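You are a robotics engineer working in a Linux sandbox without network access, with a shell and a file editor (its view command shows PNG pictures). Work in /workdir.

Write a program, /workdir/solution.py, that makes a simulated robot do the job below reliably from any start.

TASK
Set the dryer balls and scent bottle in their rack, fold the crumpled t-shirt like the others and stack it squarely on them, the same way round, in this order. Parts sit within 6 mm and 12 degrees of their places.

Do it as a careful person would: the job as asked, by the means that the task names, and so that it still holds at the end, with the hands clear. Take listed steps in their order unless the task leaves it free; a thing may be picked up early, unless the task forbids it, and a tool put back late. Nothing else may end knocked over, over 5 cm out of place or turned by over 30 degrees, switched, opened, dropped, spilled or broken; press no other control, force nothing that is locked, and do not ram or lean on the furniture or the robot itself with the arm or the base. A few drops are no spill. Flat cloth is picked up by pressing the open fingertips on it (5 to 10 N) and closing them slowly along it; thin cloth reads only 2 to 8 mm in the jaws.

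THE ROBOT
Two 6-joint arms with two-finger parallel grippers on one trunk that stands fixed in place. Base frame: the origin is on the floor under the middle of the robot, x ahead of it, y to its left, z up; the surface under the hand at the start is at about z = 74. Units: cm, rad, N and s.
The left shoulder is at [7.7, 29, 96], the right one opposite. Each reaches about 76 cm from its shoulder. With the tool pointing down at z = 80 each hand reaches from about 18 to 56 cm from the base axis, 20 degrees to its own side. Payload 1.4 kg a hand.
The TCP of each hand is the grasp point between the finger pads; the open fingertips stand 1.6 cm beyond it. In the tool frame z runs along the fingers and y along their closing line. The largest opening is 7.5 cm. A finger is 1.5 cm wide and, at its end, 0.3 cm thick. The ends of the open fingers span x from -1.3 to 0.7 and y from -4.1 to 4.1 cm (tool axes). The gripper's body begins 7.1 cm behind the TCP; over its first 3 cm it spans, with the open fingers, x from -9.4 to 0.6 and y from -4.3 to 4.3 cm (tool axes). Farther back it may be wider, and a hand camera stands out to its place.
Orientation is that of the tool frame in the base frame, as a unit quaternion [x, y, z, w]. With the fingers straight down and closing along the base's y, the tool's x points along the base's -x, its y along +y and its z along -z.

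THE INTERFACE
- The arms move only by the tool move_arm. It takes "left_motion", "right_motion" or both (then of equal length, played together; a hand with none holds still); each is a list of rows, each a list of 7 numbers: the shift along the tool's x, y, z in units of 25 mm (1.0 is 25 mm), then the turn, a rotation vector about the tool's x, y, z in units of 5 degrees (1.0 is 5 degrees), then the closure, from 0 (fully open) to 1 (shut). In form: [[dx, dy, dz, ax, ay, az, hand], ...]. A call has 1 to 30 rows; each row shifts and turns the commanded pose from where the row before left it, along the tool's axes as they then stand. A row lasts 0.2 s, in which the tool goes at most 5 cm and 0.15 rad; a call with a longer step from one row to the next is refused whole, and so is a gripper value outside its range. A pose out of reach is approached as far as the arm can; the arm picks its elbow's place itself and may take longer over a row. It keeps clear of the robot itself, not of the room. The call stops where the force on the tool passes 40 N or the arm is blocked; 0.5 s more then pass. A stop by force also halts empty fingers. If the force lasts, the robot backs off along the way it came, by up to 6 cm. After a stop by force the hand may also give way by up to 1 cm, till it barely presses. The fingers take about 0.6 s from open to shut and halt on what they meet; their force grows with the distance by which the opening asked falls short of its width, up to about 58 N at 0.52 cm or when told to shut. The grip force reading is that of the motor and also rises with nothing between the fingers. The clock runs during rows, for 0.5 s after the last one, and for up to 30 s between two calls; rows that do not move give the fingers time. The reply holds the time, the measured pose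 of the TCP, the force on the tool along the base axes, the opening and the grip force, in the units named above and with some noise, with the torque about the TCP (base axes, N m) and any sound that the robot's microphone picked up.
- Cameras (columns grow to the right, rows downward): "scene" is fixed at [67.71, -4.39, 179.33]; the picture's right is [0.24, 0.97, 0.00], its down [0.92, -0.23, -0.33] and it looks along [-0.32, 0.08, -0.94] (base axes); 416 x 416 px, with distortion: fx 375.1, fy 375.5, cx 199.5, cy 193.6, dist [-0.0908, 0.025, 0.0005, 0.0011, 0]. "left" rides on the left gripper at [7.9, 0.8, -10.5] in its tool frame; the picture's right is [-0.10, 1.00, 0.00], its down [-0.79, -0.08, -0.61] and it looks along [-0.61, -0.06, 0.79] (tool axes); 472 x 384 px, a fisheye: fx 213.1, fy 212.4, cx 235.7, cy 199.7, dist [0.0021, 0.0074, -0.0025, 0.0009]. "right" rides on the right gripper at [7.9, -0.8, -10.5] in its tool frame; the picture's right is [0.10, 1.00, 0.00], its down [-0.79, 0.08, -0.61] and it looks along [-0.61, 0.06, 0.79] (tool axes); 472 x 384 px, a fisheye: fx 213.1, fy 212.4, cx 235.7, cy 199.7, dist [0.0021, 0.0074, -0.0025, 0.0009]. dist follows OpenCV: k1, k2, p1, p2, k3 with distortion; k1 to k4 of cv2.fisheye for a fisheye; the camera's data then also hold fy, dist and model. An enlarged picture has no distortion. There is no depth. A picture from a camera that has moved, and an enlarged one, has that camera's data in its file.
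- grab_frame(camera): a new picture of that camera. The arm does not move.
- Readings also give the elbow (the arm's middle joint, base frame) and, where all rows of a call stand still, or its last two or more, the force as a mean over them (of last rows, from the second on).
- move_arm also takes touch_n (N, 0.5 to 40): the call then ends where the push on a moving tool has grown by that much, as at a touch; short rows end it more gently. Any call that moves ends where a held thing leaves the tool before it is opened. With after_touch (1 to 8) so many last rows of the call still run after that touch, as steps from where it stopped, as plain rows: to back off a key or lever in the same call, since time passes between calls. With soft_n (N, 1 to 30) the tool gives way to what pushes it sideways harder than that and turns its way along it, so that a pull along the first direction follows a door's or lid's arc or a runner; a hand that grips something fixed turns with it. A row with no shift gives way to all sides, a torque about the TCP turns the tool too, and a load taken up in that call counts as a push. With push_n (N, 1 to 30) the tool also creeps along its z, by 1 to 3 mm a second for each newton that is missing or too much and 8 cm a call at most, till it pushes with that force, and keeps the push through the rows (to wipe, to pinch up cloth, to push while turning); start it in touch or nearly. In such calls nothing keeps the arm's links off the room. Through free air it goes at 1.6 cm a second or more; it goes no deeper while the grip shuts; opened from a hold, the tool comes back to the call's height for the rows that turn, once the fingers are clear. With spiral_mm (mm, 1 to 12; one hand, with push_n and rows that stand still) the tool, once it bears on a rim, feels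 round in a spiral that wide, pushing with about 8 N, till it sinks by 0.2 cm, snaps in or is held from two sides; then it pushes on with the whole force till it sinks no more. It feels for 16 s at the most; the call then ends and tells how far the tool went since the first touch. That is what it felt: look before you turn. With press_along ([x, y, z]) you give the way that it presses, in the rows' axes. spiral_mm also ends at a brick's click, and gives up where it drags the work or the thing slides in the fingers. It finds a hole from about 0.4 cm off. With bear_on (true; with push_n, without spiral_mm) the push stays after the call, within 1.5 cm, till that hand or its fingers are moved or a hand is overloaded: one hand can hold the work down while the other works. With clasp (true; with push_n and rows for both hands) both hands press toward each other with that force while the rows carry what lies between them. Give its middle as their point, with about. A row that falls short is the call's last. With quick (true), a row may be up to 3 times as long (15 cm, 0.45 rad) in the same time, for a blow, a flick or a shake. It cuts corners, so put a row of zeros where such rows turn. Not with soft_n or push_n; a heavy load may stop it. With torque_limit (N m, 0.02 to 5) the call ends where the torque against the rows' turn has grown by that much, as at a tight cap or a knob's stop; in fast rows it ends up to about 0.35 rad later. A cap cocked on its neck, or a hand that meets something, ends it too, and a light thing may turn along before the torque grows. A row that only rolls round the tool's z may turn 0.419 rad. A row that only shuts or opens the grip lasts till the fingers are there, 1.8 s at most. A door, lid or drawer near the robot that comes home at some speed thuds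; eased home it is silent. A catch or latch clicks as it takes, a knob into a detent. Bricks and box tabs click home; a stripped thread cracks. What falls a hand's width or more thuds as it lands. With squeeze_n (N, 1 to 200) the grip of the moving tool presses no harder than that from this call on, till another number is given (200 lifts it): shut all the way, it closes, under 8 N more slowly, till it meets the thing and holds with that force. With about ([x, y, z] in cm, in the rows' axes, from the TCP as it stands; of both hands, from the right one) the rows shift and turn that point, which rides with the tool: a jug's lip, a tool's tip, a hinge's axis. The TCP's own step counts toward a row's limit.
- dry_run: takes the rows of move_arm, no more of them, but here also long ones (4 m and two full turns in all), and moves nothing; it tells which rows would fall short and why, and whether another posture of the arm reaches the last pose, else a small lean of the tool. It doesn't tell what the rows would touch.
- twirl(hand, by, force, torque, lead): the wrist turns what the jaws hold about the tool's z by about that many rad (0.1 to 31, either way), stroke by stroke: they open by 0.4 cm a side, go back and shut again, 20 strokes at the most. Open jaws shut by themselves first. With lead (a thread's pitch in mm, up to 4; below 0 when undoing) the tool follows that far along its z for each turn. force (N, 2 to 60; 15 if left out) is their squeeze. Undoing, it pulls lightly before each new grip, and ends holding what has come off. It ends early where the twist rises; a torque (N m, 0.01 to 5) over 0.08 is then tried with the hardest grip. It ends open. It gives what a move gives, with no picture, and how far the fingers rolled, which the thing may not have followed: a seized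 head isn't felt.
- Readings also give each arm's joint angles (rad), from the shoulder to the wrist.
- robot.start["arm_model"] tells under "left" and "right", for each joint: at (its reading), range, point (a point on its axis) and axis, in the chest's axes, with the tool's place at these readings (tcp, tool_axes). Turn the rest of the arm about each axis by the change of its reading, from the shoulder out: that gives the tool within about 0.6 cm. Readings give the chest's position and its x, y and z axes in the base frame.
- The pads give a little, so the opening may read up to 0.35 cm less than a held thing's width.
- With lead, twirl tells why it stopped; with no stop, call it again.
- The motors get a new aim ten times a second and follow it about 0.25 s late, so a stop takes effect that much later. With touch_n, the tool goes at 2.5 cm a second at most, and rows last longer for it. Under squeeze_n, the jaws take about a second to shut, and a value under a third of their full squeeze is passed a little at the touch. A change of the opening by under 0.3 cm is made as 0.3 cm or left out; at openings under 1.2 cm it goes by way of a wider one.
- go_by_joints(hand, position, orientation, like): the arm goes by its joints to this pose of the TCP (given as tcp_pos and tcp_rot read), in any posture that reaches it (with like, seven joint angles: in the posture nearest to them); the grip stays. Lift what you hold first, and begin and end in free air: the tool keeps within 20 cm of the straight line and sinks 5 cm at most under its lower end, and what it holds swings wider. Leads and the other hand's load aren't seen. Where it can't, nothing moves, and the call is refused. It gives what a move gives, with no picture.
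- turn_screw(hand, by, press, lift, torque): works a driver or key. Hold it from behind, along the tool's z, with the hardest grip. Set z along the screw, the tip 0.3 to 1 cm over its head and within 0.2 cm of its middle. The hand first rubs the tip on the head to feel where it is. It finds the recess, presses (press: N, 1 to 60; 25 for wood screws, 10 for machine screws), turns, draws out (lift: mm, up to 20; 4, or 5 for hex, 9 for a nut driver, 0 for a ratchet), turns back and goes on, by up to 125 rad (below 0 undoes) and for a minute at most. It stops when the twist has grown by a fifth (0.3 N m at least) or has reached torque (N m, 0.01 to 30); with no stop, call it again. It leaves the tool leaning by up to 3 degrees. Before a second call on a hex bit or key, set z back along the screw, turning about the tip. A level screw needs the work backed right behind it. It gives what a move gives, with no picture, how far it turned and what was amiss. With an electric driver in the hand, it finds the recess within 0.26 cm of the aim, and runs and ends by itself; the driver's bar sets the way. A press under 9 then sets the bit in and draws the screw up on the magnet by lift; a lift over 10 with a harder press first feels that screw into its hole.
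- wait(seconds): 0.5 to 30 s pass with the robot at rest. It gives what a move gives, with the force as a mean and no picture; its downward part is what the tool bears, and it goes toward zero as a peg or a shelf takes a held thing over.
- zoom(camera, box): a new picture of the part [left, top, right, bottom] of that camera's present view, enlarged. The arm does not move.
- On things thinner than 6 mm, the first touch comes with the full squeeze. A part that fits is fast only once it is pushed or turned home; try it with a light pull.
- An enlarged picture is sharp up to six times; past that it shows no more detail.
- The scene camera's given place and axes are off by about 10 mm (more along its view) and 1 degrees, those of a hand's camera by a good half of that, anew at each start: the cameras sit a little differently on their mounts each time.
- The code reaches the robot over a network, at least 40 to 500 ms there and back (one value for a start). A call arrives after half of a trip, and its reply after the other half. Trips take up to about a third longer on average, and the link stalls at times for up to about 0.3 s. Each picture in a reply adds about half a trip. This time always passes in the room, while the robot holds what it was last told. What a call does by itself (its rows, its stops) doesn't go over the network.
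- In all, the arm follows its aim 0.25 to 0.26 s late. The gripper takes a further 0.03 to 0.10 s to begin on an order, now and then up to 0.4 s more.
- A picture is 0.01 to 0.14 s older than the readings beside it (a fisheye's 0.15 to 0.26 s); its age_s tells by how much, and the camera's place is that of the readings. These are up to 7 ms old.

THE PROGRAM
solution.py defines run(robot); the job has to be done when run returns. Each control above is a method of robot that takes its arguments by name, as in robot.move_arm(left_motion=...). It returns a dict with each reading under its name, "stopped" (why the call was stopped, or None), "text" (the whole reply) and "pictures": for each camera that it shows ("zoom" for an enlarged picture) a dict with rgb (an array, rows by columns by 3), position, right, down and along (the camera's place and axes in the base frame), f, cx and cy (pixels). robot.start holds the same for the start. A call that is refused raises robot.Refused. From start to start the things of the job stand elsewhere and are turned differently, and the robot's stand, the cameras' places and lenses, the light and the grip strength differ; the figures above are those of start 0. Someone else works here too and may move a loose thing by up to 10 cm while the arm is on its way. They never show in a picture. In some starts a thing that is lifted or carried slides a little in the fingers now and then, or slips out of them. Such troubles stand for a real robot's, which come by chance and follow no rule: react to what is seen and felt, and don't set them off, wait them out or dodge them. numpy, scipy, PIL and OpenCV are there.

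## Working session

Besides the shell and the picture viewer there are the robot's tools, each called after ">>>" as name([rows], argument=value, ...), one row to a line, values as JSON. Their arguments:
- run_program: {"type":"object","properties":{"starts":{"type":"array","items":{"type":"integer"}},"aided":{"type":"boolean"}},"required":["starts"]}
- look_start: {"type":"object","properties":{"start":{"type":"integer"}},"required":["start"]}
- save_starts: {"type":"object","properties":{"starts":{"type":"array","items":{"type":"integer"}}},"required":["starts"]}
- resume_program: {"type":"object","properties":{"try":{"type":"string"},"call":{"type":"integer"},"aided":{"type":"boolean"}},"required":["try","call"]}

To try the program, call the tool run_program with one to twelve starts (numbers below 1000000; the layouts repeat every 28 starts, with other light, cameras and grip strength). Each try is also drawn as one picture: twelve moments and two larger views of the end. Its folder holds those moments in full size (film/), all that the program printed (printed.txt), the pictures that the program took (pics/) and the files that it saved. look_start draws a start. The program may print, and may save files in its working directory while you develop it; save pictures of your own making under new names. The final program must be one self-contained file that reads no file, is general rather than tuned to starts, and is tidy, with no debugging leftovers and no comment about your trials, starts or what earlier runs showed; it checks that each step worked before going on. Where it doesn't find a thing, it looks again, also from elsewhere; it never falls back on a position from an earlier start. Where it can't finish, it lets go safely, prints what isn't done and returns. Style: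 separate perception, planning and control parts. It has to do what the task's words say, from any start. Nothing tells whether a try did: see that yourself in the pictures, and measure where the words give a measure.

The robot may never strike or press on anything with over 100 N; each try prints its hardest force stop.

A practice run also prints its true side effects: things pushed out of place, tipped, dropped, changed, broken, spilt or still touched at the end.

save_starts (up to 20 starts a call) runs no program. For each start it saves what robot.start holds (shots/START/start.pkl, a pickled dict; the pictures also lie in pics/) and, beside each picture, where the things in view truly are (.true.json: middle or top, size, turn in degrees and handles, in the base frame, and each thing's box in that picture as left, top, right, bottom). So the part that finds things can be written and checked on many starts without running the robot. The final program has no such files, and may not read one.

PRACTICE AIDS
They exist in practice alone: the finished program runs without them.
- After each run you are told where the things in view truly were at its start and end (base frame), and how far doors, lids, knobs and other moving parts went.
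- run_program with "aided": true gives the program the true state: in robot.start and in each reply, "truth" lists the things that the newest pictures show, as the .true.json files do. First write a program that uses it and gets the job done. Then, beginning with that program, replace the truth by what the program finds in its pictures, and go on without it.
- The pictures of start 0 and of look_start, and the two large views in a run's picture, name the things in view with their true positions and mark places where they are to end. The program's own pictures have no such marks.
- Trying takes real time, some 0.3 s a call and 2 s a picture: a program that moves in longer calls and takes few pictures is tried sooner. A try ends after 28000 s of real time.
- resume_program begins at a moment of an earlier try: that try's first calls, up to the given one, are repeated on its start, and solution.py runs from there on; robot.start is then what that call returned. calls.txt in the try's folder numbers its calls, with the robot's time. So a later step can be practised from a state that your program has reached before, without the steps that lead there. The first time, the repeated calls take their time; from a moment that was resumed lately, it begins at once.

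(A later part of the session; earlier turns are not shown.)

```bash
cd /workdir; cat src/e_plan_cloth.py src/b_see_cloth.py
```

```text
PINCH_TILTS = (0, 12, -12, 24, -24, 31, -31, 38, -38, 41)
PLANNED_EASINGS = easings(range(-20, 101, 4), (0, 12, 24), (0.0,))
NEEDED_EASINGS = easings(range(-20, 101, 4), (0, 12, 24, 36), (0.0, 1.5, -1.5, 3.0, -3.0, 5.0, -5.0))
DIP = 5.0
HANG_Z = 116.0
HOIST = ((84.0, 0.1, 0.03), (94.0, 0.45, 0.15), (104.0, 0.8, 0.3), (113.0, 1.0, 0.45), (HANG_Z, 1.0, 0.6), (HANG_Z, 1.0, 1.0))
LAY_AWAY = ((-35.0, 110.5, 0), (-20.0, 88.5, 0), (-8.0, 79.7, 0), (0.0, 77.8, 0))
LAY_TOWARD = ((43.5, 112.0, 0), (34.5, 100.0, 0), (24.0, 90.0, 20), (11.5, 80.0, 25), (3.0, 75.5, 25))
LAY_FARTHER_TOWARD = LAY_TOWARD + ((-1.0, 75.5, 10),)
NECK_LIFT = [(2.3, 79.0, 0.0), (0.5, 86.0, 0.3), (-0.5, 93.0, 0.3)]
SHAKE_WIDTH, SHOULDER_GRIP, NECK_GRIP = 35.0, 13.8, 7.2
SHOULDER_REACHES = (10.0, 8.5, 7.0)
CORNER_PULL = np.array([0.6, -0.8])
TRAIL, LAST_LEG, EDGE_TURN = 9.0, 20.0, 8.0

Pinch = namedtuple("Pinch", "score spot pose yaw tilt outward")
Waypoint = namedtuple("Waypoint", "point turn lean")


def fingertip(rot):
    """The point between the fingertips (tool axes) that meets the table first."""
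    return FINGERTIP - (np.clip(5 * rot[2, 0], -1.0, 1.0), 0.0, 0.0)


def pinch_options(hand, spot, outward, slack, obstacles, dip=DIP):
    """The ways for a hand to pinch cloth at a spot, closing along the direction outward, give or take slack.

    The outer finger dips, so that it gets under the cloth's edge."""
    out, options = at(unit(bearing(hand, spot)), 0.0), []
    for side, turn, tilt in itertools.product((-90, 90), range(-slack, slack + 1, 10), PINCH_TILTS):
        yaw = outward + side + turn
        rot = attitude(yaw, tilt * unit(yaw) - dip * unit(outward + turn))
        pose = Pose(spot - rot @ fingertip(rot), rot)
        if all(reachable(hand, shifted(pose, shift)) for shift in (0.7 * out - 2 * UP, 4 * UP - out, 4 * UP)):
            room = min(clearance(pose, 4.0, obstacles), 1.0)
            ease = 0.00035 * tilt ** 2 + 0.1 * max(0, tilt - 38) + 0.0006 * turn ** 2 + 0.001 * abs(wrap(yaw - bearing(hand, spot)))
            options += [Pinch(room - ease, spot, pose, yaw, tilt, outward + turn)] * int(room > -1.0)
    return options


def follow(hand, pinch, waypoints, obstacles, ways=PLANNED_EASINGS):
    """The poses that lead the pinched cloth through the waypoints, or None, and the mean strain of their easing.

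    A waypoint without a lean keeps the tilt of the pinch; a lean that cannot be had is lessened."""
    found = []
    for point, turn, lean in waypoints:
        yaw = pinch.yaw + turn
        lean = pinch.tilt * unit(yaw) if lean is None else lean
        leans = [lean] + [0.5 * lean, 0.0 * lean] * bool(lean.any())
        poses = ((strain + 15.0 * k, pose) for k, lean in enumerate(leans)
                 for strain, pose in eased(hand, point, yaw, lean, fingertip(pinch.pose.rot), ways))
        found.append(next(((strain, pose) for strain, pose in poses
                           if reachable(hand, pose, 0.05) and clearance(pose, 0.0, obstacles) > 0.5), None))
        if found[-1] is None:
            return None, math.inf
    return list(map(last, found)), np.mean(list(map(first, found)))


def carries(hand, options, waypoints, obstacles):
    """Scores, pinches and paths for the best of a hand's pinches with which it can follow its waypoints."""
    found = []
    for pinch in sorted(options, key=first, reverse=True)[:70]:
        poses, strain = follow(hand, pinch, waypoints, obstacles - (0.0, 0.0, 0.0, 1.0))
        if poses:
            found.append((pinch.score - 0.01 * strain, pinch, [pinch.pose] + poses))
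    return found


def with_hops(hand, path):
    """A path that begins with each hand rising in its turn, as one does to pinch anew."""
    return [raised(path[0], 5.0 * (hand == rising)) for rising in SIDE] + path


def plan_carries(options, waypoints, obstacles, count=6):
    """The best choices of a pinch for each hand, as scores, pinches and paths. Two arms had better keep apart."""
    hands = list(options)
    found = [carries(hand, options[hand], waypoints[hand], obstacles) for hand in hands] if all(options.values()) else [[]]
    if not all(found):
        return []
    scores = sum(np.ix_(*(list(map(first, choices)) for choices in found)))
    if len(hands) == 2:
        a, b = (np.array([[np.column_stack(arm_balls(hand, pose, HAND_CORNERS)) for pose in with_hops(hand, path)] for _, _, path in choices])
                for hand, choices in zip(hands, found))
        gaps = np.array([(length(one[:, :, None, :3] - b[:, :, None, :, :3]) - one[:, :, None, 3] - b[:, :, None, :, 3])
                         .min(axis=(1, 2, 3)) for one in a])
        scores = scores + 0.3 * np.minimum(gaps, 4.5) + 0.05 * np.minimum(gaps, 8.0)
    best = zip(*np.unravel_index(np.argsort(-scores, axis=None)[:3 * count:3], scores.shape))
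    return [(scores[index], *({hand: choices[k][part] for hand, choices, k in zip(hands, found, index)} for part in (1, 2)))
            for index in best]


def bar_frame(spots):
    """The frame between two pinched spots, with the left hand's on its left, and their distance."""
    way = (spots["left"] - spots["right"])[:2]
    return Frame((spots["left"] + spots["right"]) / 2, angle_of(way) - 90), length(way)


def bar_waypoints(stations, width, heading):
    """Both hands' waypoints for stations of frame, height and lean, from pinches made with the bar at this heading.

    On a short bar the hands lean apart."""
    splay = np.interp(width, (24.0, 32.0), (20.0, 0.0))
    return {hand: [Waypoint(at(frame.world((0.0, side * width / 2)), z), wrap(frame.heading - heading), (lean, -side * splay) @ frame.axes)
                   for frame, z, lean in stations] for hand, side in SIDE.items()}


def hoist_stations(start, goal, lay):
    """Stations that lift the bar from its start to where a lay into the goal frame begins."""
    way, turn = goal.world((lay[0][0], 0.0)) - start.origin, wrap(goal.heading - start.heading)
    return [(Frame(start.origin + moved * way, start.heading + turned * turn), z, 0) for z, turned, moved in HOIST]


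def lay_stations(goal, lay):
    return [(Frame(goal.world((ahead, 0.0)), goal.heading), z, lean) for ahead, z, lean in lay]


def shoulder_lay(reach):
    """The lay that puts the collar in its place when the hands hold the shoulders so far from its tips."""
    return LAY_TOWARD[:1] + tuple((ahead + 0.45 * reach - 2.65, z, lean) for ahead, z, lean in LAY_TOWARD[1:])


def body_spots(shirt, body, ahead, across):
    """The places of the rim nearest to a point of the body and to its mirror image.

    The first is on the side that the left hand takes to lay the shirt face down."""
    face = -1.0 if shirt.face_up else 1.0
    return [shirt.nearest(body.world((ahead, side * across))) for side in (face, -face)]


def shoulder_spots(shirt, collar, reach):
    """The places on the shoulders that lie so far from the tips of the collar, the left hand's first."""
    spots = []
    for side in (1.0, -1.0)[::-1 if shirt.face_up else 1]:
        tip = collar.world((0.0, 5.2 * side))
        misses = 3.0 * np.abs(length(shirt.rim - tip) - reach) + length(shirt.rim - tip - reach * unit(collar.heading + 58 * side))
        spots.append(shirt.rim[misses.argmin()])
    return spots


def corner_pairs(shirt, body, chance):
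    """Pairs of corners for the left and the right hand to shake the shirt out by, the most promising first.

    A shirt whose body is known is best taken by one side."""
    sides = zip(body_spots(shirt, body, 45.0, 18.0), body_spots(shirt, body, 14.0, 26.0)) if body else []
    pairs = [side[::order] for side in sides for order in (1, -1)]
    corners = sorted(shirt.corners(), key=lambda corner: angle_of(corner - shirt.centre))
    others = [(skip + chance.uniform(0.0, 1.2) + 0.02 * (corner + corners[k - skip])[0], corner, corners[k - skip])
              for skip in (1, 2) for k, corner in enumerate(corners) if skip < len(corners)]
    pairs += [sorted(pair, key=last, reverse=True) for _, *pair in sorted(others, key=first)]
    return [pair for pair in pairs if 10.0 < length(pair[0] - pair[1]) < 42.0]


def flap_waypoints(start, end, lift, drop):
    """An arc that turns a flap over and ends by drop above the cloth."""
    lift = min(lift, 0.42 * length(end - start))
    return [Waypoint(at(start + (end - start) * (1 - math.cos(math.pi * share)) / 2,
                        TABLE_Z + 0.6 + lift * math.sin(math.pi * share) + drop * share), 0.0, None)
            for share in (0.2, 0.4, 0.6, 0.8, 1.0)]


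def crease_pull(points, held, crease):
    """How to move the held edge of a flap so that its crease, now through the points, comes to lie at this distance from the axis."""
    middle = points.mean(axis=0)
    ahead, across = (points - middle).T
    slope = ahead @ across / (ahead @ ahead + 40.0)
    now = middle[1] + slope * (held[0] - middle[0])
    return np.clip(1.7 * np.array([slope * (held[1] - now), crease - now]), (-2.5, -3.5), (2.5, 3.5))


def neck_grips(strip, frame, wider):
    """Where each hand takes the neck end of the strip (in its frame): beside the collar, short of the rounded corner."""
    backward, grips = Frame(frame.origin, frame.heading + 180), {}
    for hand, side in SIDE.items():
        across = side * (np.clip(side * strip.sides(frame, 4.5)[int(side > 0)] - 1.7, 5.6, NECK_GRIP) + wider)
        grips[hand] = (0.5 - strip.end(backward, -across), across)
    return grips


def neck_waypoints(frame, grips, stations):
    """Both hands' waypoints at the neck, for stations of distance along the shirt, height and share of the wrist's turn."""
    return {hand: [Waypoint(at(frame.world((ahead, grips[hand][1] - 0.1 * side)), z), 10.0 * side * share, None)
                   for ahead, z, share in stations] for hand, side in SIDE.items()}


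def half_fold_stations(end):
    """The arc that carries the raised neck over the fold, down to so far along the shirt."""
    arc = [(end - 20.5 + 20.0 * math.sin(angle), 75.5 + 18.0 * math.cos(angle), 0.3 + 0.55 * math.sin(angle))
           for angle in np.radians([10, 30, 55, 75])]
    return arc + [(end, 76.0, 1.0)]


def drag_waypoints(package, grip, pile, direction):
    """A way that draws a folded shirt by a grip at its corner onto the pile. Its last leg comes from this direction of the pile's frame.

    The hand turns as the shirt trails behind it."""
    goal = grip + CORNER_PULL
    x, y = goal + LAST_LEG * unit(direction)
    points = [at(package.world(grip), TABLE_Z + 2.0)]
    x0, y0 = pile.local(points[0])
    way = [(np.interp(across, (y + 4.0, max(y0, 30.0)), (x + 1.0, x0)), across, z)
           for across, z in ((24.0, 77.5), (16.0, 83.0), (y + 4.0, 86.5)) if across < y0 - 3.0]
    way += [(x, y, 87.0), (*(goal + 0.45 * LAST_LEG * unit(direction)), 84.0), (*goal, 80.0)]
    points += [at(pile.world(point[:2]), point[2]) for point in way]
    start = trail = package.heading + angle_of(grip)
    waypoints = [Waypoint(points[0], 0.0, np.zeros(2))]
        count = int(length(b - a) / 9.0) + 1
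        for share in np.arange(1, count + 1) / count:
            for _ in range(10):
                trail += math.degrees(math.sin(math.radians(angle_of(b - a) - trail)) * length((b - a)[:2]) / (10 * count * TRAIL))
            waypoints.append(Waypoint(a + share * (b - a), trail - start, np.zeros(2)))
    return waypoints


def square_drag(package, grip, pile):
    """The way onto the pile at whose end the shirt lies square with it, though the pile's edge turns it a little."""
    ways = [drag_waypoints(package, grip, pile, direction) for direction in range(12, 50)]
    log('   direction', 12 + np.argmin([abs(wrap(package.heading + way[-1].turn + EDGE_TURN - pile.heading)) for way in ways]))  #D
    return min(ways, key=lambda way: abs(wrap(package.heading + way[-1].turn + EDGE_TURN - pile.heading)))


class Site:
    """Chooses where on the table the shirt is laid: clear of the rack and the pile, in reach and in view."""

    def __init__(self, table, rack, pile, camera):
        self.table, self.rack, self.pile, self.camera = table, rack, pile, camera
        self.for_shaking, self.for_folding = self._best((46, 75), self._shaking_margins), self._best((20, 42), self._folding_margins)
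        self.middle = self.for_shaking[0].world((-14.0, 0.0))

    def suits(self, frame):
        """Whether a flat shirt can be folded where it lies."""
        grid = [(*f.origin, f.heading) for f in (frame, self.for_folding[0])]
        here, best = self._scores(np.array(grid), self._folding_margins)
        log('   suits %.1f %.1f' % (here, best))  #D
        return here > min(best, 0.0) - 3.5 and frame.origin[0] > self.table.near + 0.3

    @staticmethod
    def _scores(grid, margins):
        """The softened least margin of each frame in a grid of x, y and heading."""
        c, s = (wave(np.radians(grid[:, 2:])) for wave in (np.cos, np.sin))

        def world(points):
            x, y = np.reshape(points, (-1, 2)).T
            return grid[:, None, :2] + np.stack([c * x - s * y, s * x + c * y], axis=-1)

        terms = np.array([term.min(axis=1) for term in margins(world)])
        return -1.5 * np.log(np.exp(-np.maximum(terms, -40) / 1.5).sum(axis=0)) - 0.015 * np.abs(wrap(grid[:, 2] - 5))

    def _best(self, x_range, margins):
        grid = np.moveaxis(np.mgrid[x_range[0]:x_range[1]:1.5, -48:20:1.5, -30:61:5], 0, -1).reshape(-1, 3)
        frames = []
        for index in np.argsort(-self._scores(grid, margins))[:600]:
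            if len(frames) < 5 and all(length((grid[index] - (*f.origin, f.heading)) * (1, 1, 0.3)) > 3.0 for f in frames):
                if not frames: log('   site', grid[index], self._scores(grid[index:index + 1], margins))  #D
                frames.append(Frame(grid[index, :2], grid[index, 2]))
        return frames

    def _room(self, points):
        return np.minimum(self.rack.distance(points, RACK_SIZE), self.pile.distance(points, PILE_SIZE)) - 1.0

    def _in_view(self, points):
        pixels = self.camera.pixels(at(points, TABLE_Z))
        return 0.3 * np.minimum(pixels, self.camera.lit.shape[::-1] - pixels).min(axis=-1) + 3.0

    def _shaking_margins(self, world):
        """For the frame in which a lay away from the robot ends."""
        cover = np.array([(x, y) for x in (-28, -19, -10, 0) for y in (-1, -0.5, 0, 0.5, 1)]) * (1, 21)
        cover[:5, 1] *= 0.55
        yield self._room(world(cover))
        yield self._in_view(world(cover))
        yield world([(-29, -8), (-29, 8)])[..., 0] - max(self.table.near + 1.0, 24.0)
        yield self.table.far - world(cover[-5:])[..., 0]
        for hand, side in SIDE.items():
            yield 67.5 - stretch(hand, world((0.0, side * SHAKE_WIDTH / 2)))
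            yield world((LAY_AWAY[0][0], side * SHAKE_WIDTH / 2))[..., 0] - 25.0

    def _folding_margins(self, world):
        """For the frame of the flat shirt."""
        cover = np.vstack([spaced(SHIRT_OUTLINE, 4.0)[0], list(itertools.product((12, 22, 32), (-8, 0, 8)))])
< truncated lines 280-314 >
...0.0), (10.5, 3.0), (11.3, 5.0), (10.1, 6.1), (9.0, 9.0), (0.0, 9.2), (-10.0, 8.6),
                           (-10.7, 5.0), (-11.0, 0.0)])
DUCK = np.array([-4.1, 0.0])
DUCK_OUTLINE = np.array([(-5.1, 0.0) + 3.35 * unit(a) for a in range(50, 311, 20)] +
                        [(-0.9, -0.2) + 2.1 * unit(a) for a in range(-45, 101, 29)])
CLOTH_Z = TABLE_Z + 0.4


def cleaned(likeness):
    return ndimage.binary_opening(cv2.GaussianBlur(np.float32(likeness), (0, 0), 0.8) > 0.5, np.ones((3, 3)))


def cloth_mask(plan):
    return cleaned(np.maximum(plan.teal(), plan.yellow()))


def depth_map(plan, mask):
    """How deep each cell lies within the mask, or outside it; an unseen cell takes after the nearest seen one."""
    mask = mask[tuple(ndimage.distance_transform_edt(~plan.seen, return_distances=False, return_indices=True))]
    depth = np.where(mask, ndimage.distance_transform_edt(mask) - 0.5, 0.5 - ndimage.distance_transform_edt(~mask))
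    return cv2.GaussianBlur(np.float32(depth * plan.step), (0, 0), 0.8)


class Silhouette:
    """A piece of cloth as seen from above."""

    def __init__(self, plan, mask):
        self.plan, self.mask, self.depths = plan, mask, depth_map(plan, mask)
        self.centre, self.area = plan.xy[mask].mean(axis=0), mask.sum() * plan.step ** 2
        contour = max(cv2.findContours(np.uint8(mask), cv2.RETR_EXTERNAL, cv2.CHAIN_APPROX_NONE)[0], key=len)
        self.rim = plan.place(contour[::2, 0, ::-1])
        self.rim += self.depth(self.rim)[:, None] * self.outward(self.rim)
        self.whole = (plan.read(ndimage.binary_erosion(plan.seen, iterations=3), self.rim) < 0.5).sum() < 6
        printed = plan.yellow() * mask
        self.face_up = printed.sum() * plan.step ** 2 > 4.0
        self.print_centre = np.tensordot(printed, plan.xy) / max(printed.sum(), 1.0)

    def depth(self, xy):
        return self.plan.read(self.depths, xy)

    def outward(self, xy, reach=1.2):
        ring = np.array([unit(a) for a in range(0, 360, 30)])
        way = -self.depth(np.asarray(xy)[..., None, :] + reach * ring) @ ring
        return way / np.maximum(length(way), 1e-6)[..., None]

    def nearest(self, xy):
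        return self.rim[length(self.rim - xy).argmin()]

    def corners(self):
        """The places where the rim juts out."""
        jut = 0.5 - self.plan.ring_mean(self.mask, 0.0, 3.0)[0]
        return np.array(self.plan.peaks(jut * (self.mask & (self.depths < self.plan.step)), 0.09, 4.0))

    def sides(self, frame, ahead):
        """Where the rim lies to the right and to the left of a frame's axis, so far along it."""
        local = frame.local(self.rim)
        miss = np.abs(local[:, 0] - ahead)
        across = local[miss < max(0.7, miss.min() + 0.1), 1]
        return np.array([across.min(), across.max()])

    def end(self, frame, across):
        """How far the cloth reaches along a frame's axis, so far to the left of it."""
        return self.sides(Frame(frame.origin, frame.heading + 90), across)[0] * -1


def find_shirt(view, centre, half, pile):
    """The silhouette of the largest piece of cloth beside the pile, or None."""
    plan = Plan(view, centre, half, CLOTH_Z, 0.25)
    rays = at(plan.xy, CLOTH_Z) - view.position
    from_pile = np.min([pile.distance(view.position + rays * (z - view.position[2]) / rays[..., 2:], PILE_SIZE)
                        for z in (TABLE_Z, PILE_Z)], axis=0)
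    for gap in (-99.0, 0.5, 1.5, 3.0):
        labels, count = ndimage.label(cloth_mask(plan) & plan.seen & (from_pile > gap))
        areas = np.bincount(labels[from_pile > 3.0], minlength=count + 1)[1:] * plan.step ** 2
        if count == 0 or areas.max() < 80.0:
            return None
        mask = ndimage.binary_fill_holes(labels == 1 + areas.argmax())
        if (mask & (from_pile < max(gap, -3.0) + 0.5)).sum() * plan.step ** 2 < 6.0:
            break
    return Silhouette(plan, mask)


def snap_frame(shirt, frame, points):
    """The frame near a guess that brings a model's points onto the rim, and by how much they miss it."""
    def misses(change):
        return shirt.depth(Frame(frame.origin + change[:2], frame.heading + change[2]).world(points))

    fit = least_squares(misses, np.zeros(3), loss="soft_l1", f_scale=0.3, x_scale=(1, 1, 4), diff_step=None)
    return Frame(frame.origin + fit.x[:2], frame.heading + fit.x[2]), np.abs(fit.fun)


def collar_doubt(shirt, frame):
    """How little the cloth at a notch of the rim looks like a collar: a dark rib with a seam, between two sloping shoulders."""
    across, ahead = np.arange(-4.5, 4.6, 0.3), np.arange(-1.5, 3.5, 0.05)
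    edge = ahead[(shirt.depth(frame.world(np.dstack(np.meshgrid(ahead, across)))) > 0).argmax(axis=1)]
    points = np.dstack(np.broadcast_arrays(edge[:, None] + np.arange(0.0, 7.0, 0.1), across[:, None]))
    light = ndimage.uniform_filter1d(shirt.plan.read(shirt.plan.light, frame.world(points)), 5, axis=0)
    seam = (ndimage.grey_closing(light, size=(1, 11)) - light)[:, 10:23].max(axis=1)
    rib = np.median(light[:, 25:], axis=1) - light[:, 5:18].mean(axis=1)
    shoulders = shirt.depth(frame.world([(1.2, -8.5), (1.2, 8.5), (5.0, -8.5), (5.0, 8.5)])) * (1, 1, -1, -1)
    lacks = (0.07, 0.03 if shirt.face_up else 0.06) - np.percentile([seam, rib], 35, axis=1)
    return np.clip(lacks, 0.0, 0.1) @ (1.3, 0.8) + 0.06 * np.clip(shoulders, 0.0, 2.0).sum()


def find_collar(shirt):
    """The shirt's frame as its collar tells it, and the doubt about it."""
    line, nape = spaced(NOTCH, 0.4)[0], NOTCH[len(NOTCH) // 2]
    chest = np.moveaxis(np.mgrid[6:13:3, -6:7:3], 0, -1).reshape(-1, 2)
    guesses, fits = [], []
    for heading in range(0, 360, 5):
        turned = Frame((0, 0), heading)
        costs = np.minimum(np.abs(shirt.depth(shirt.rim[:, None] + turned.world(line - nape))), 1.5).mean(axis=1)
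        costs += (shirt.depth(shirt.rim[:, None] + turned.world(chest - nape)) < 0).mean(axis=1)
        guesses += [(costs[k], Frame(shirt.rim[k] - turned.world(nape), heading)) for k in np.argsort(costs)[:12]]
    for _, guess in sorted(guesses, key=first):
        if len(fits) < 8 and all(length(guess.origin - frame.origin) > 4.0 for frame, _ in fits):
            frame, misses = min((snap_frame(shirt, guess, line * scale) for scale in NOTCH_SCALES), key=lambda fit: fit[1].mean())
            fits.append((frame, misses.mean() + collar_doubt(shirt, frame)))
    return min(fits, key=last)


def find_body(shirt):
    """The frame of a shirt that lies roughly open, told by its whole outline, and the mean misfit. Its ends may be tucked in."""
    fits = []
    for heading, tucked in itertools.product(range(0, 360, 15), (0.0, 4.0)):
        end = SHIRT_LENGTH - tucked
        line = np.vstack([spaced(SHOULDER_LINE, 1.0)[0], spaced(mirrored([(end, 0.0), (end, BODY_HALF), (21.0, BODY_HALF)]), 1.5)[0]])
        frame, misses = snap_frame(shirt, Frame(shirt.centre - end / 2 * unit(heading), heading), line)
        sleeves = shirt.depth(frame.world([(12.0, -BODY_HALF - 2.0), (12.0, BODY_HALF + 2.0)]))
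        fits.append((frame, np.minimum(misses, 3.0).mean() + 0.02 * tucked - 0.1 * np.clip(sleeves, -2.0, 0.0).sum()))
    return min(fits, key=last)


def find_neck(shirt):
    """The shirt's frame as the collar tells it and as the body does, each None where it is doubtful."""
    (collar, doubt), (body, misfit) = find_collar(shirt), find_body(shirt)
    log('shirt', shirt.centre, 'area %.0f collar' % shirt.area, collar.origin, '%.0f %.2f body' % (collar.heading, doubt), body.origin, '%.0f %.2f' % (body.heading, misfit), shirt.face_up, ts())  #D
    return collar if doubt < 0.22 and shirt.area > 600.0 else None, body if misfit < 0.9 else None


def body_frame(shirt, collar):
    """The shirt's frame, its axis set through the middle of the body."""
    stations = np.arange(25.0, 38.0, 3.0)
    middles = [shirt.sides(collar, ahead).mean() for ahead in stations]
    slope, start = np.polyfit(np.append(stations, [0.0] * 3), np.append(middles, [0.0] * 3), 1)
    return Frame(collar.world((0.0, start)), collar.heading + math.degrees(math.atan(slope)))


def lies_flat(shirt, frame, leeway):
    """Whether the body and the sleeves lie spread out. What is folded in later may be curled a little."""
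    hem = np.array([shirt.end(frame, across) for across in (-9.0, -4.5, 0.0, 4.5, 9.0)])
    sides = np.abs([shirt.sides(frame, ahead) for ahead in (25.0, 30.0, 35.0, hem.min() - 4.0)]) - BODY_HALF
    across = frame.local(shirt.rim)[:, 1]
    faults = (np.ptp(hem) / 3.0, np.abs(hem - SHIRT_LENGTH - 1.0).max() / 2.7, sides.max() / 2.6, -sides.min() / 3.3,
              (22.0 - min(across.max(), -across.min())) / 5.5)
    log('   flat? hem', hem, 'sides', sides.ravel(), 'area %.0f' % shirt.area, np.array(faults))  #D
    return max(faults) < leeway


def follow_neck(shirt, frame):
    """The frame of a shirt whose neck may have shifted a little, while its hem has stayed."""
    neck, misses = snap_frame(shirt, frame, spaced(NECK_LINE, 0.6)[0])
    if misses.mean() > 0.45 or length(neck.origin - frame.origin) > 4.0:
        return frame
    return Frame(neck.origin, angle_of(frame.world((SHIRT_LENGTH - 3.0, 0.0)) - neck.origin))


def find_crease(view, frame, stations, side):
    """The points (in the frame) where the cloth ends on one side, at those stations along the axis that are in view."""
    plan = Plan(view, frame.world((np.mean(stations), 11.0 * side)), np.ptp(stations) / 2 + 9.0, CLOTH_Z, 0.2)
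    depths, clear, points = depth_map(plan, cloth_mask(plan)), ndimage.binary_erosion(plan.seen, iterations=3), []
    for ahead in stations:
        line = np.array([(ahead, side * across) for across in np.arange(16.0, 5.0, -0.05)])
        edge = (plan.read(depths, frame.world(line)) > 0).argmax()
        if edge > 0 and plan.read(clear, frame.world(line[edge])) > 0.5:
            points.append(line[edge])
    return np.reshape(points, (-1, 2))


def find_package(shirt, heading):
    """The frame and the size of the least rectangle round a folded shirt that heads roughly this way."""
    frames = [Frame(shirt.centre, heading + turn) for turn in np.arange(-20.0, 20.1, 0.5)]
    frame = min(frames, key=lambda frame: np.ptp(np.percentile(frame.local(shirt.rim), (3, 97), axis=0), axis=0).prod())
    ends = np.percentile(frame.local(shirt.rim), (1, 99), axis=0)
    return Frame(frame.world(ends.mean(axis=0)), frame.heading), np.ptp(ends, axis=0)


def jut(shirt, frame, size):
    """By how much a part of a folded shirt sticks out beyond the bulk of its side, at the most."""
    juts = []
    for quarter in range(4):
        turned = Frame(frame.origin, frame.heading + 90 * quarter)
        side = [shirt.end(turned, across) for across in np.linspace(-0.4, 0.4, 17) * size[1 - quarter % 2]]
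        juts.append(turned.local(shirt.rim)[:, 0].max() - np.percentile(side, 60))
    return max(juts)


def package_faults(shirt, frame, size):
    """By how much (about cm) a folded shirt is beyond each of the limits of a neat one."""
    duck = frame.local(shirt.print_centre) if shirt.face_up else np.full(2, 9.0)
    log('   jut %.1f' % jut(shirt, frame, size), 'duck', duck)  #D
    return {"size": np.abs(size - PILE_SIZE).max() - 2.1, "not square": 20.0 * (0.845 - shirt.area / size.prod()),
            "something sticks out": jut(shirt, frame, size) - 1.5, "collar not in the middle": abs(duck[1]) - 2.0,
            "print": abs(duck[0] - DUCK[0]) - 3.0}


def register(view, points, normals, pivot, spread, bulk=0.0):
    """Fits a rim of teal cloth to the picture, by a shift and a turn (rad) about the pivot of the given spread.

    Cloth that stands up by bulk may hide the rim on its far side. Gives where the pivot truly is, the turn
    as a matrix, and the share of the visible rim that fits."""
    level = points[:, 2].mean()
    plan = Plan(view, points[:, :2].mean(axis=0), np.ptp(points[:, :2], axis=0) / 2 + 9.0, level, 0.2)
    depths, clear = depth_map(plan, cleaned(plan.teal())), ndimage.binary_erosion(plan.seen, iterations=2)
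    rays = points - view.position
    slopes = (rays[:, :2] * normals).sum(axis=1) / -rays[:, 2]
    doubt = 0.2 + 0.35 * np.abs(slopes) + bulk * np.maximum(slopes, 0.0) + 0.012 * length(points - pivot)

    def traces(change):
        rays = pivot + change[:3] + (points - pivot) @ turn_about(change[3:]).T - view.position
        return (view.position + rays * (level - view.position[2]) / np.minimum(rays[:, 2:], -0.5))[:, :2]

    def misses(change, seen):
        return np.append(plan.read(depths, traces(change * spread)) * seen / doubt, 1.5 * change)

    def cost(change):
        places = traces(change * spread)
        miss = np.minimum(np.abs(plan.read(depths, places)) / (doubt + 0.4), 2.0)
        return np.where(plan.read(clear, places) > 0.5, miss, 0.8).mean() + 0.02 * change @ change

    change = min((np.array([x, y, 0, 0, 0, 0]) for x, y in itertools.product(np.linspace(-2.4, 2.4, 13), repeat=2)), key=cost)
    for softness in (2.0, 1.0, 1.0):
        seen = plan.read(clear, traces(change * spread)) > 0.5
        fit = least_squares(misses, change, args=(seen,), loss="cauchy", f_scale=softness, diff_step=None)
        change = fit.x
    share = (np.abs(fit.fun[:-6]) < 1.5)[seen].sum() / max(seen.sum(), 15)
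    return pivot + (change * spread)[:3], turn_about((change * spread)[3:]), share


def find_duck(view, centre, half, z):
    """The frame of the folded shirt whose top lies at the height z, told by its print and its outline, and the match."""
    plan = Plan(view, centre, np.add(half, 14.0), z, 0.4)
    teal, yellow = (np.where(plan.seen, values, 0.5) for values in (plan.teal(), plan.yellow()))
    rim, outward = spaced(FOLDED_OUTLINE, 2.0)
    terms = ((teal, rim - 2.0 * outward, 1.0), (teal, rim + 3.5 * outward, -1.0), (yellow, [(-6.5, 0), (-4, 0), (-0.8, 0)], 0.5))
    ducks = plan.peaks(plan.ring_mean(yellow, 0.0, 2.0)[0] * plan.ring_mean(teal, 5.0, 6.0)[0] * plan.seen, 0.35, 8.0)[:4]
    frames = [Frame(duck - Frame((0, 0), heading).world(DUCK + (back, 0)), heading)
              for duck in ducks for heading in range(0, 360, 4) for back in (-1.0, 0.5)]
    fits = [(frame, sum(weight * plan.read(values, frame.world(spots)).mean() for values, spots, weight in terms) / 1.5)
            for frame in frames]
    return max(fits, key=last, default=(None, 0.0))


def fit_pile(view, pile, spot, spread):
    """Where the view shows a spot on the pile's top, the turn that levels the view, and the match."""
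    rim, outward = spaced(FOLDED_OUTLINE, 1.0)
    rim, outward = pile.world(rim), outward @ pile.axes
    faces_camera = ((view.position[:2] - rim) * outward).sum(axis=1) > 0
    duck = pile.world(DUCK_OUTLINE)
    points = np.vstack([at(rim, np.where(faces_camera, TABLE_Z + 0.6, PILE_Z - 0.6)), at(duck, PILE_Z)])
    inward = pile.world(DUCK) - duck
    return register(view, points, np.vstack([outward, 0.1 * inward]), at(pile.world(spot), PILE_Z), spread)
```

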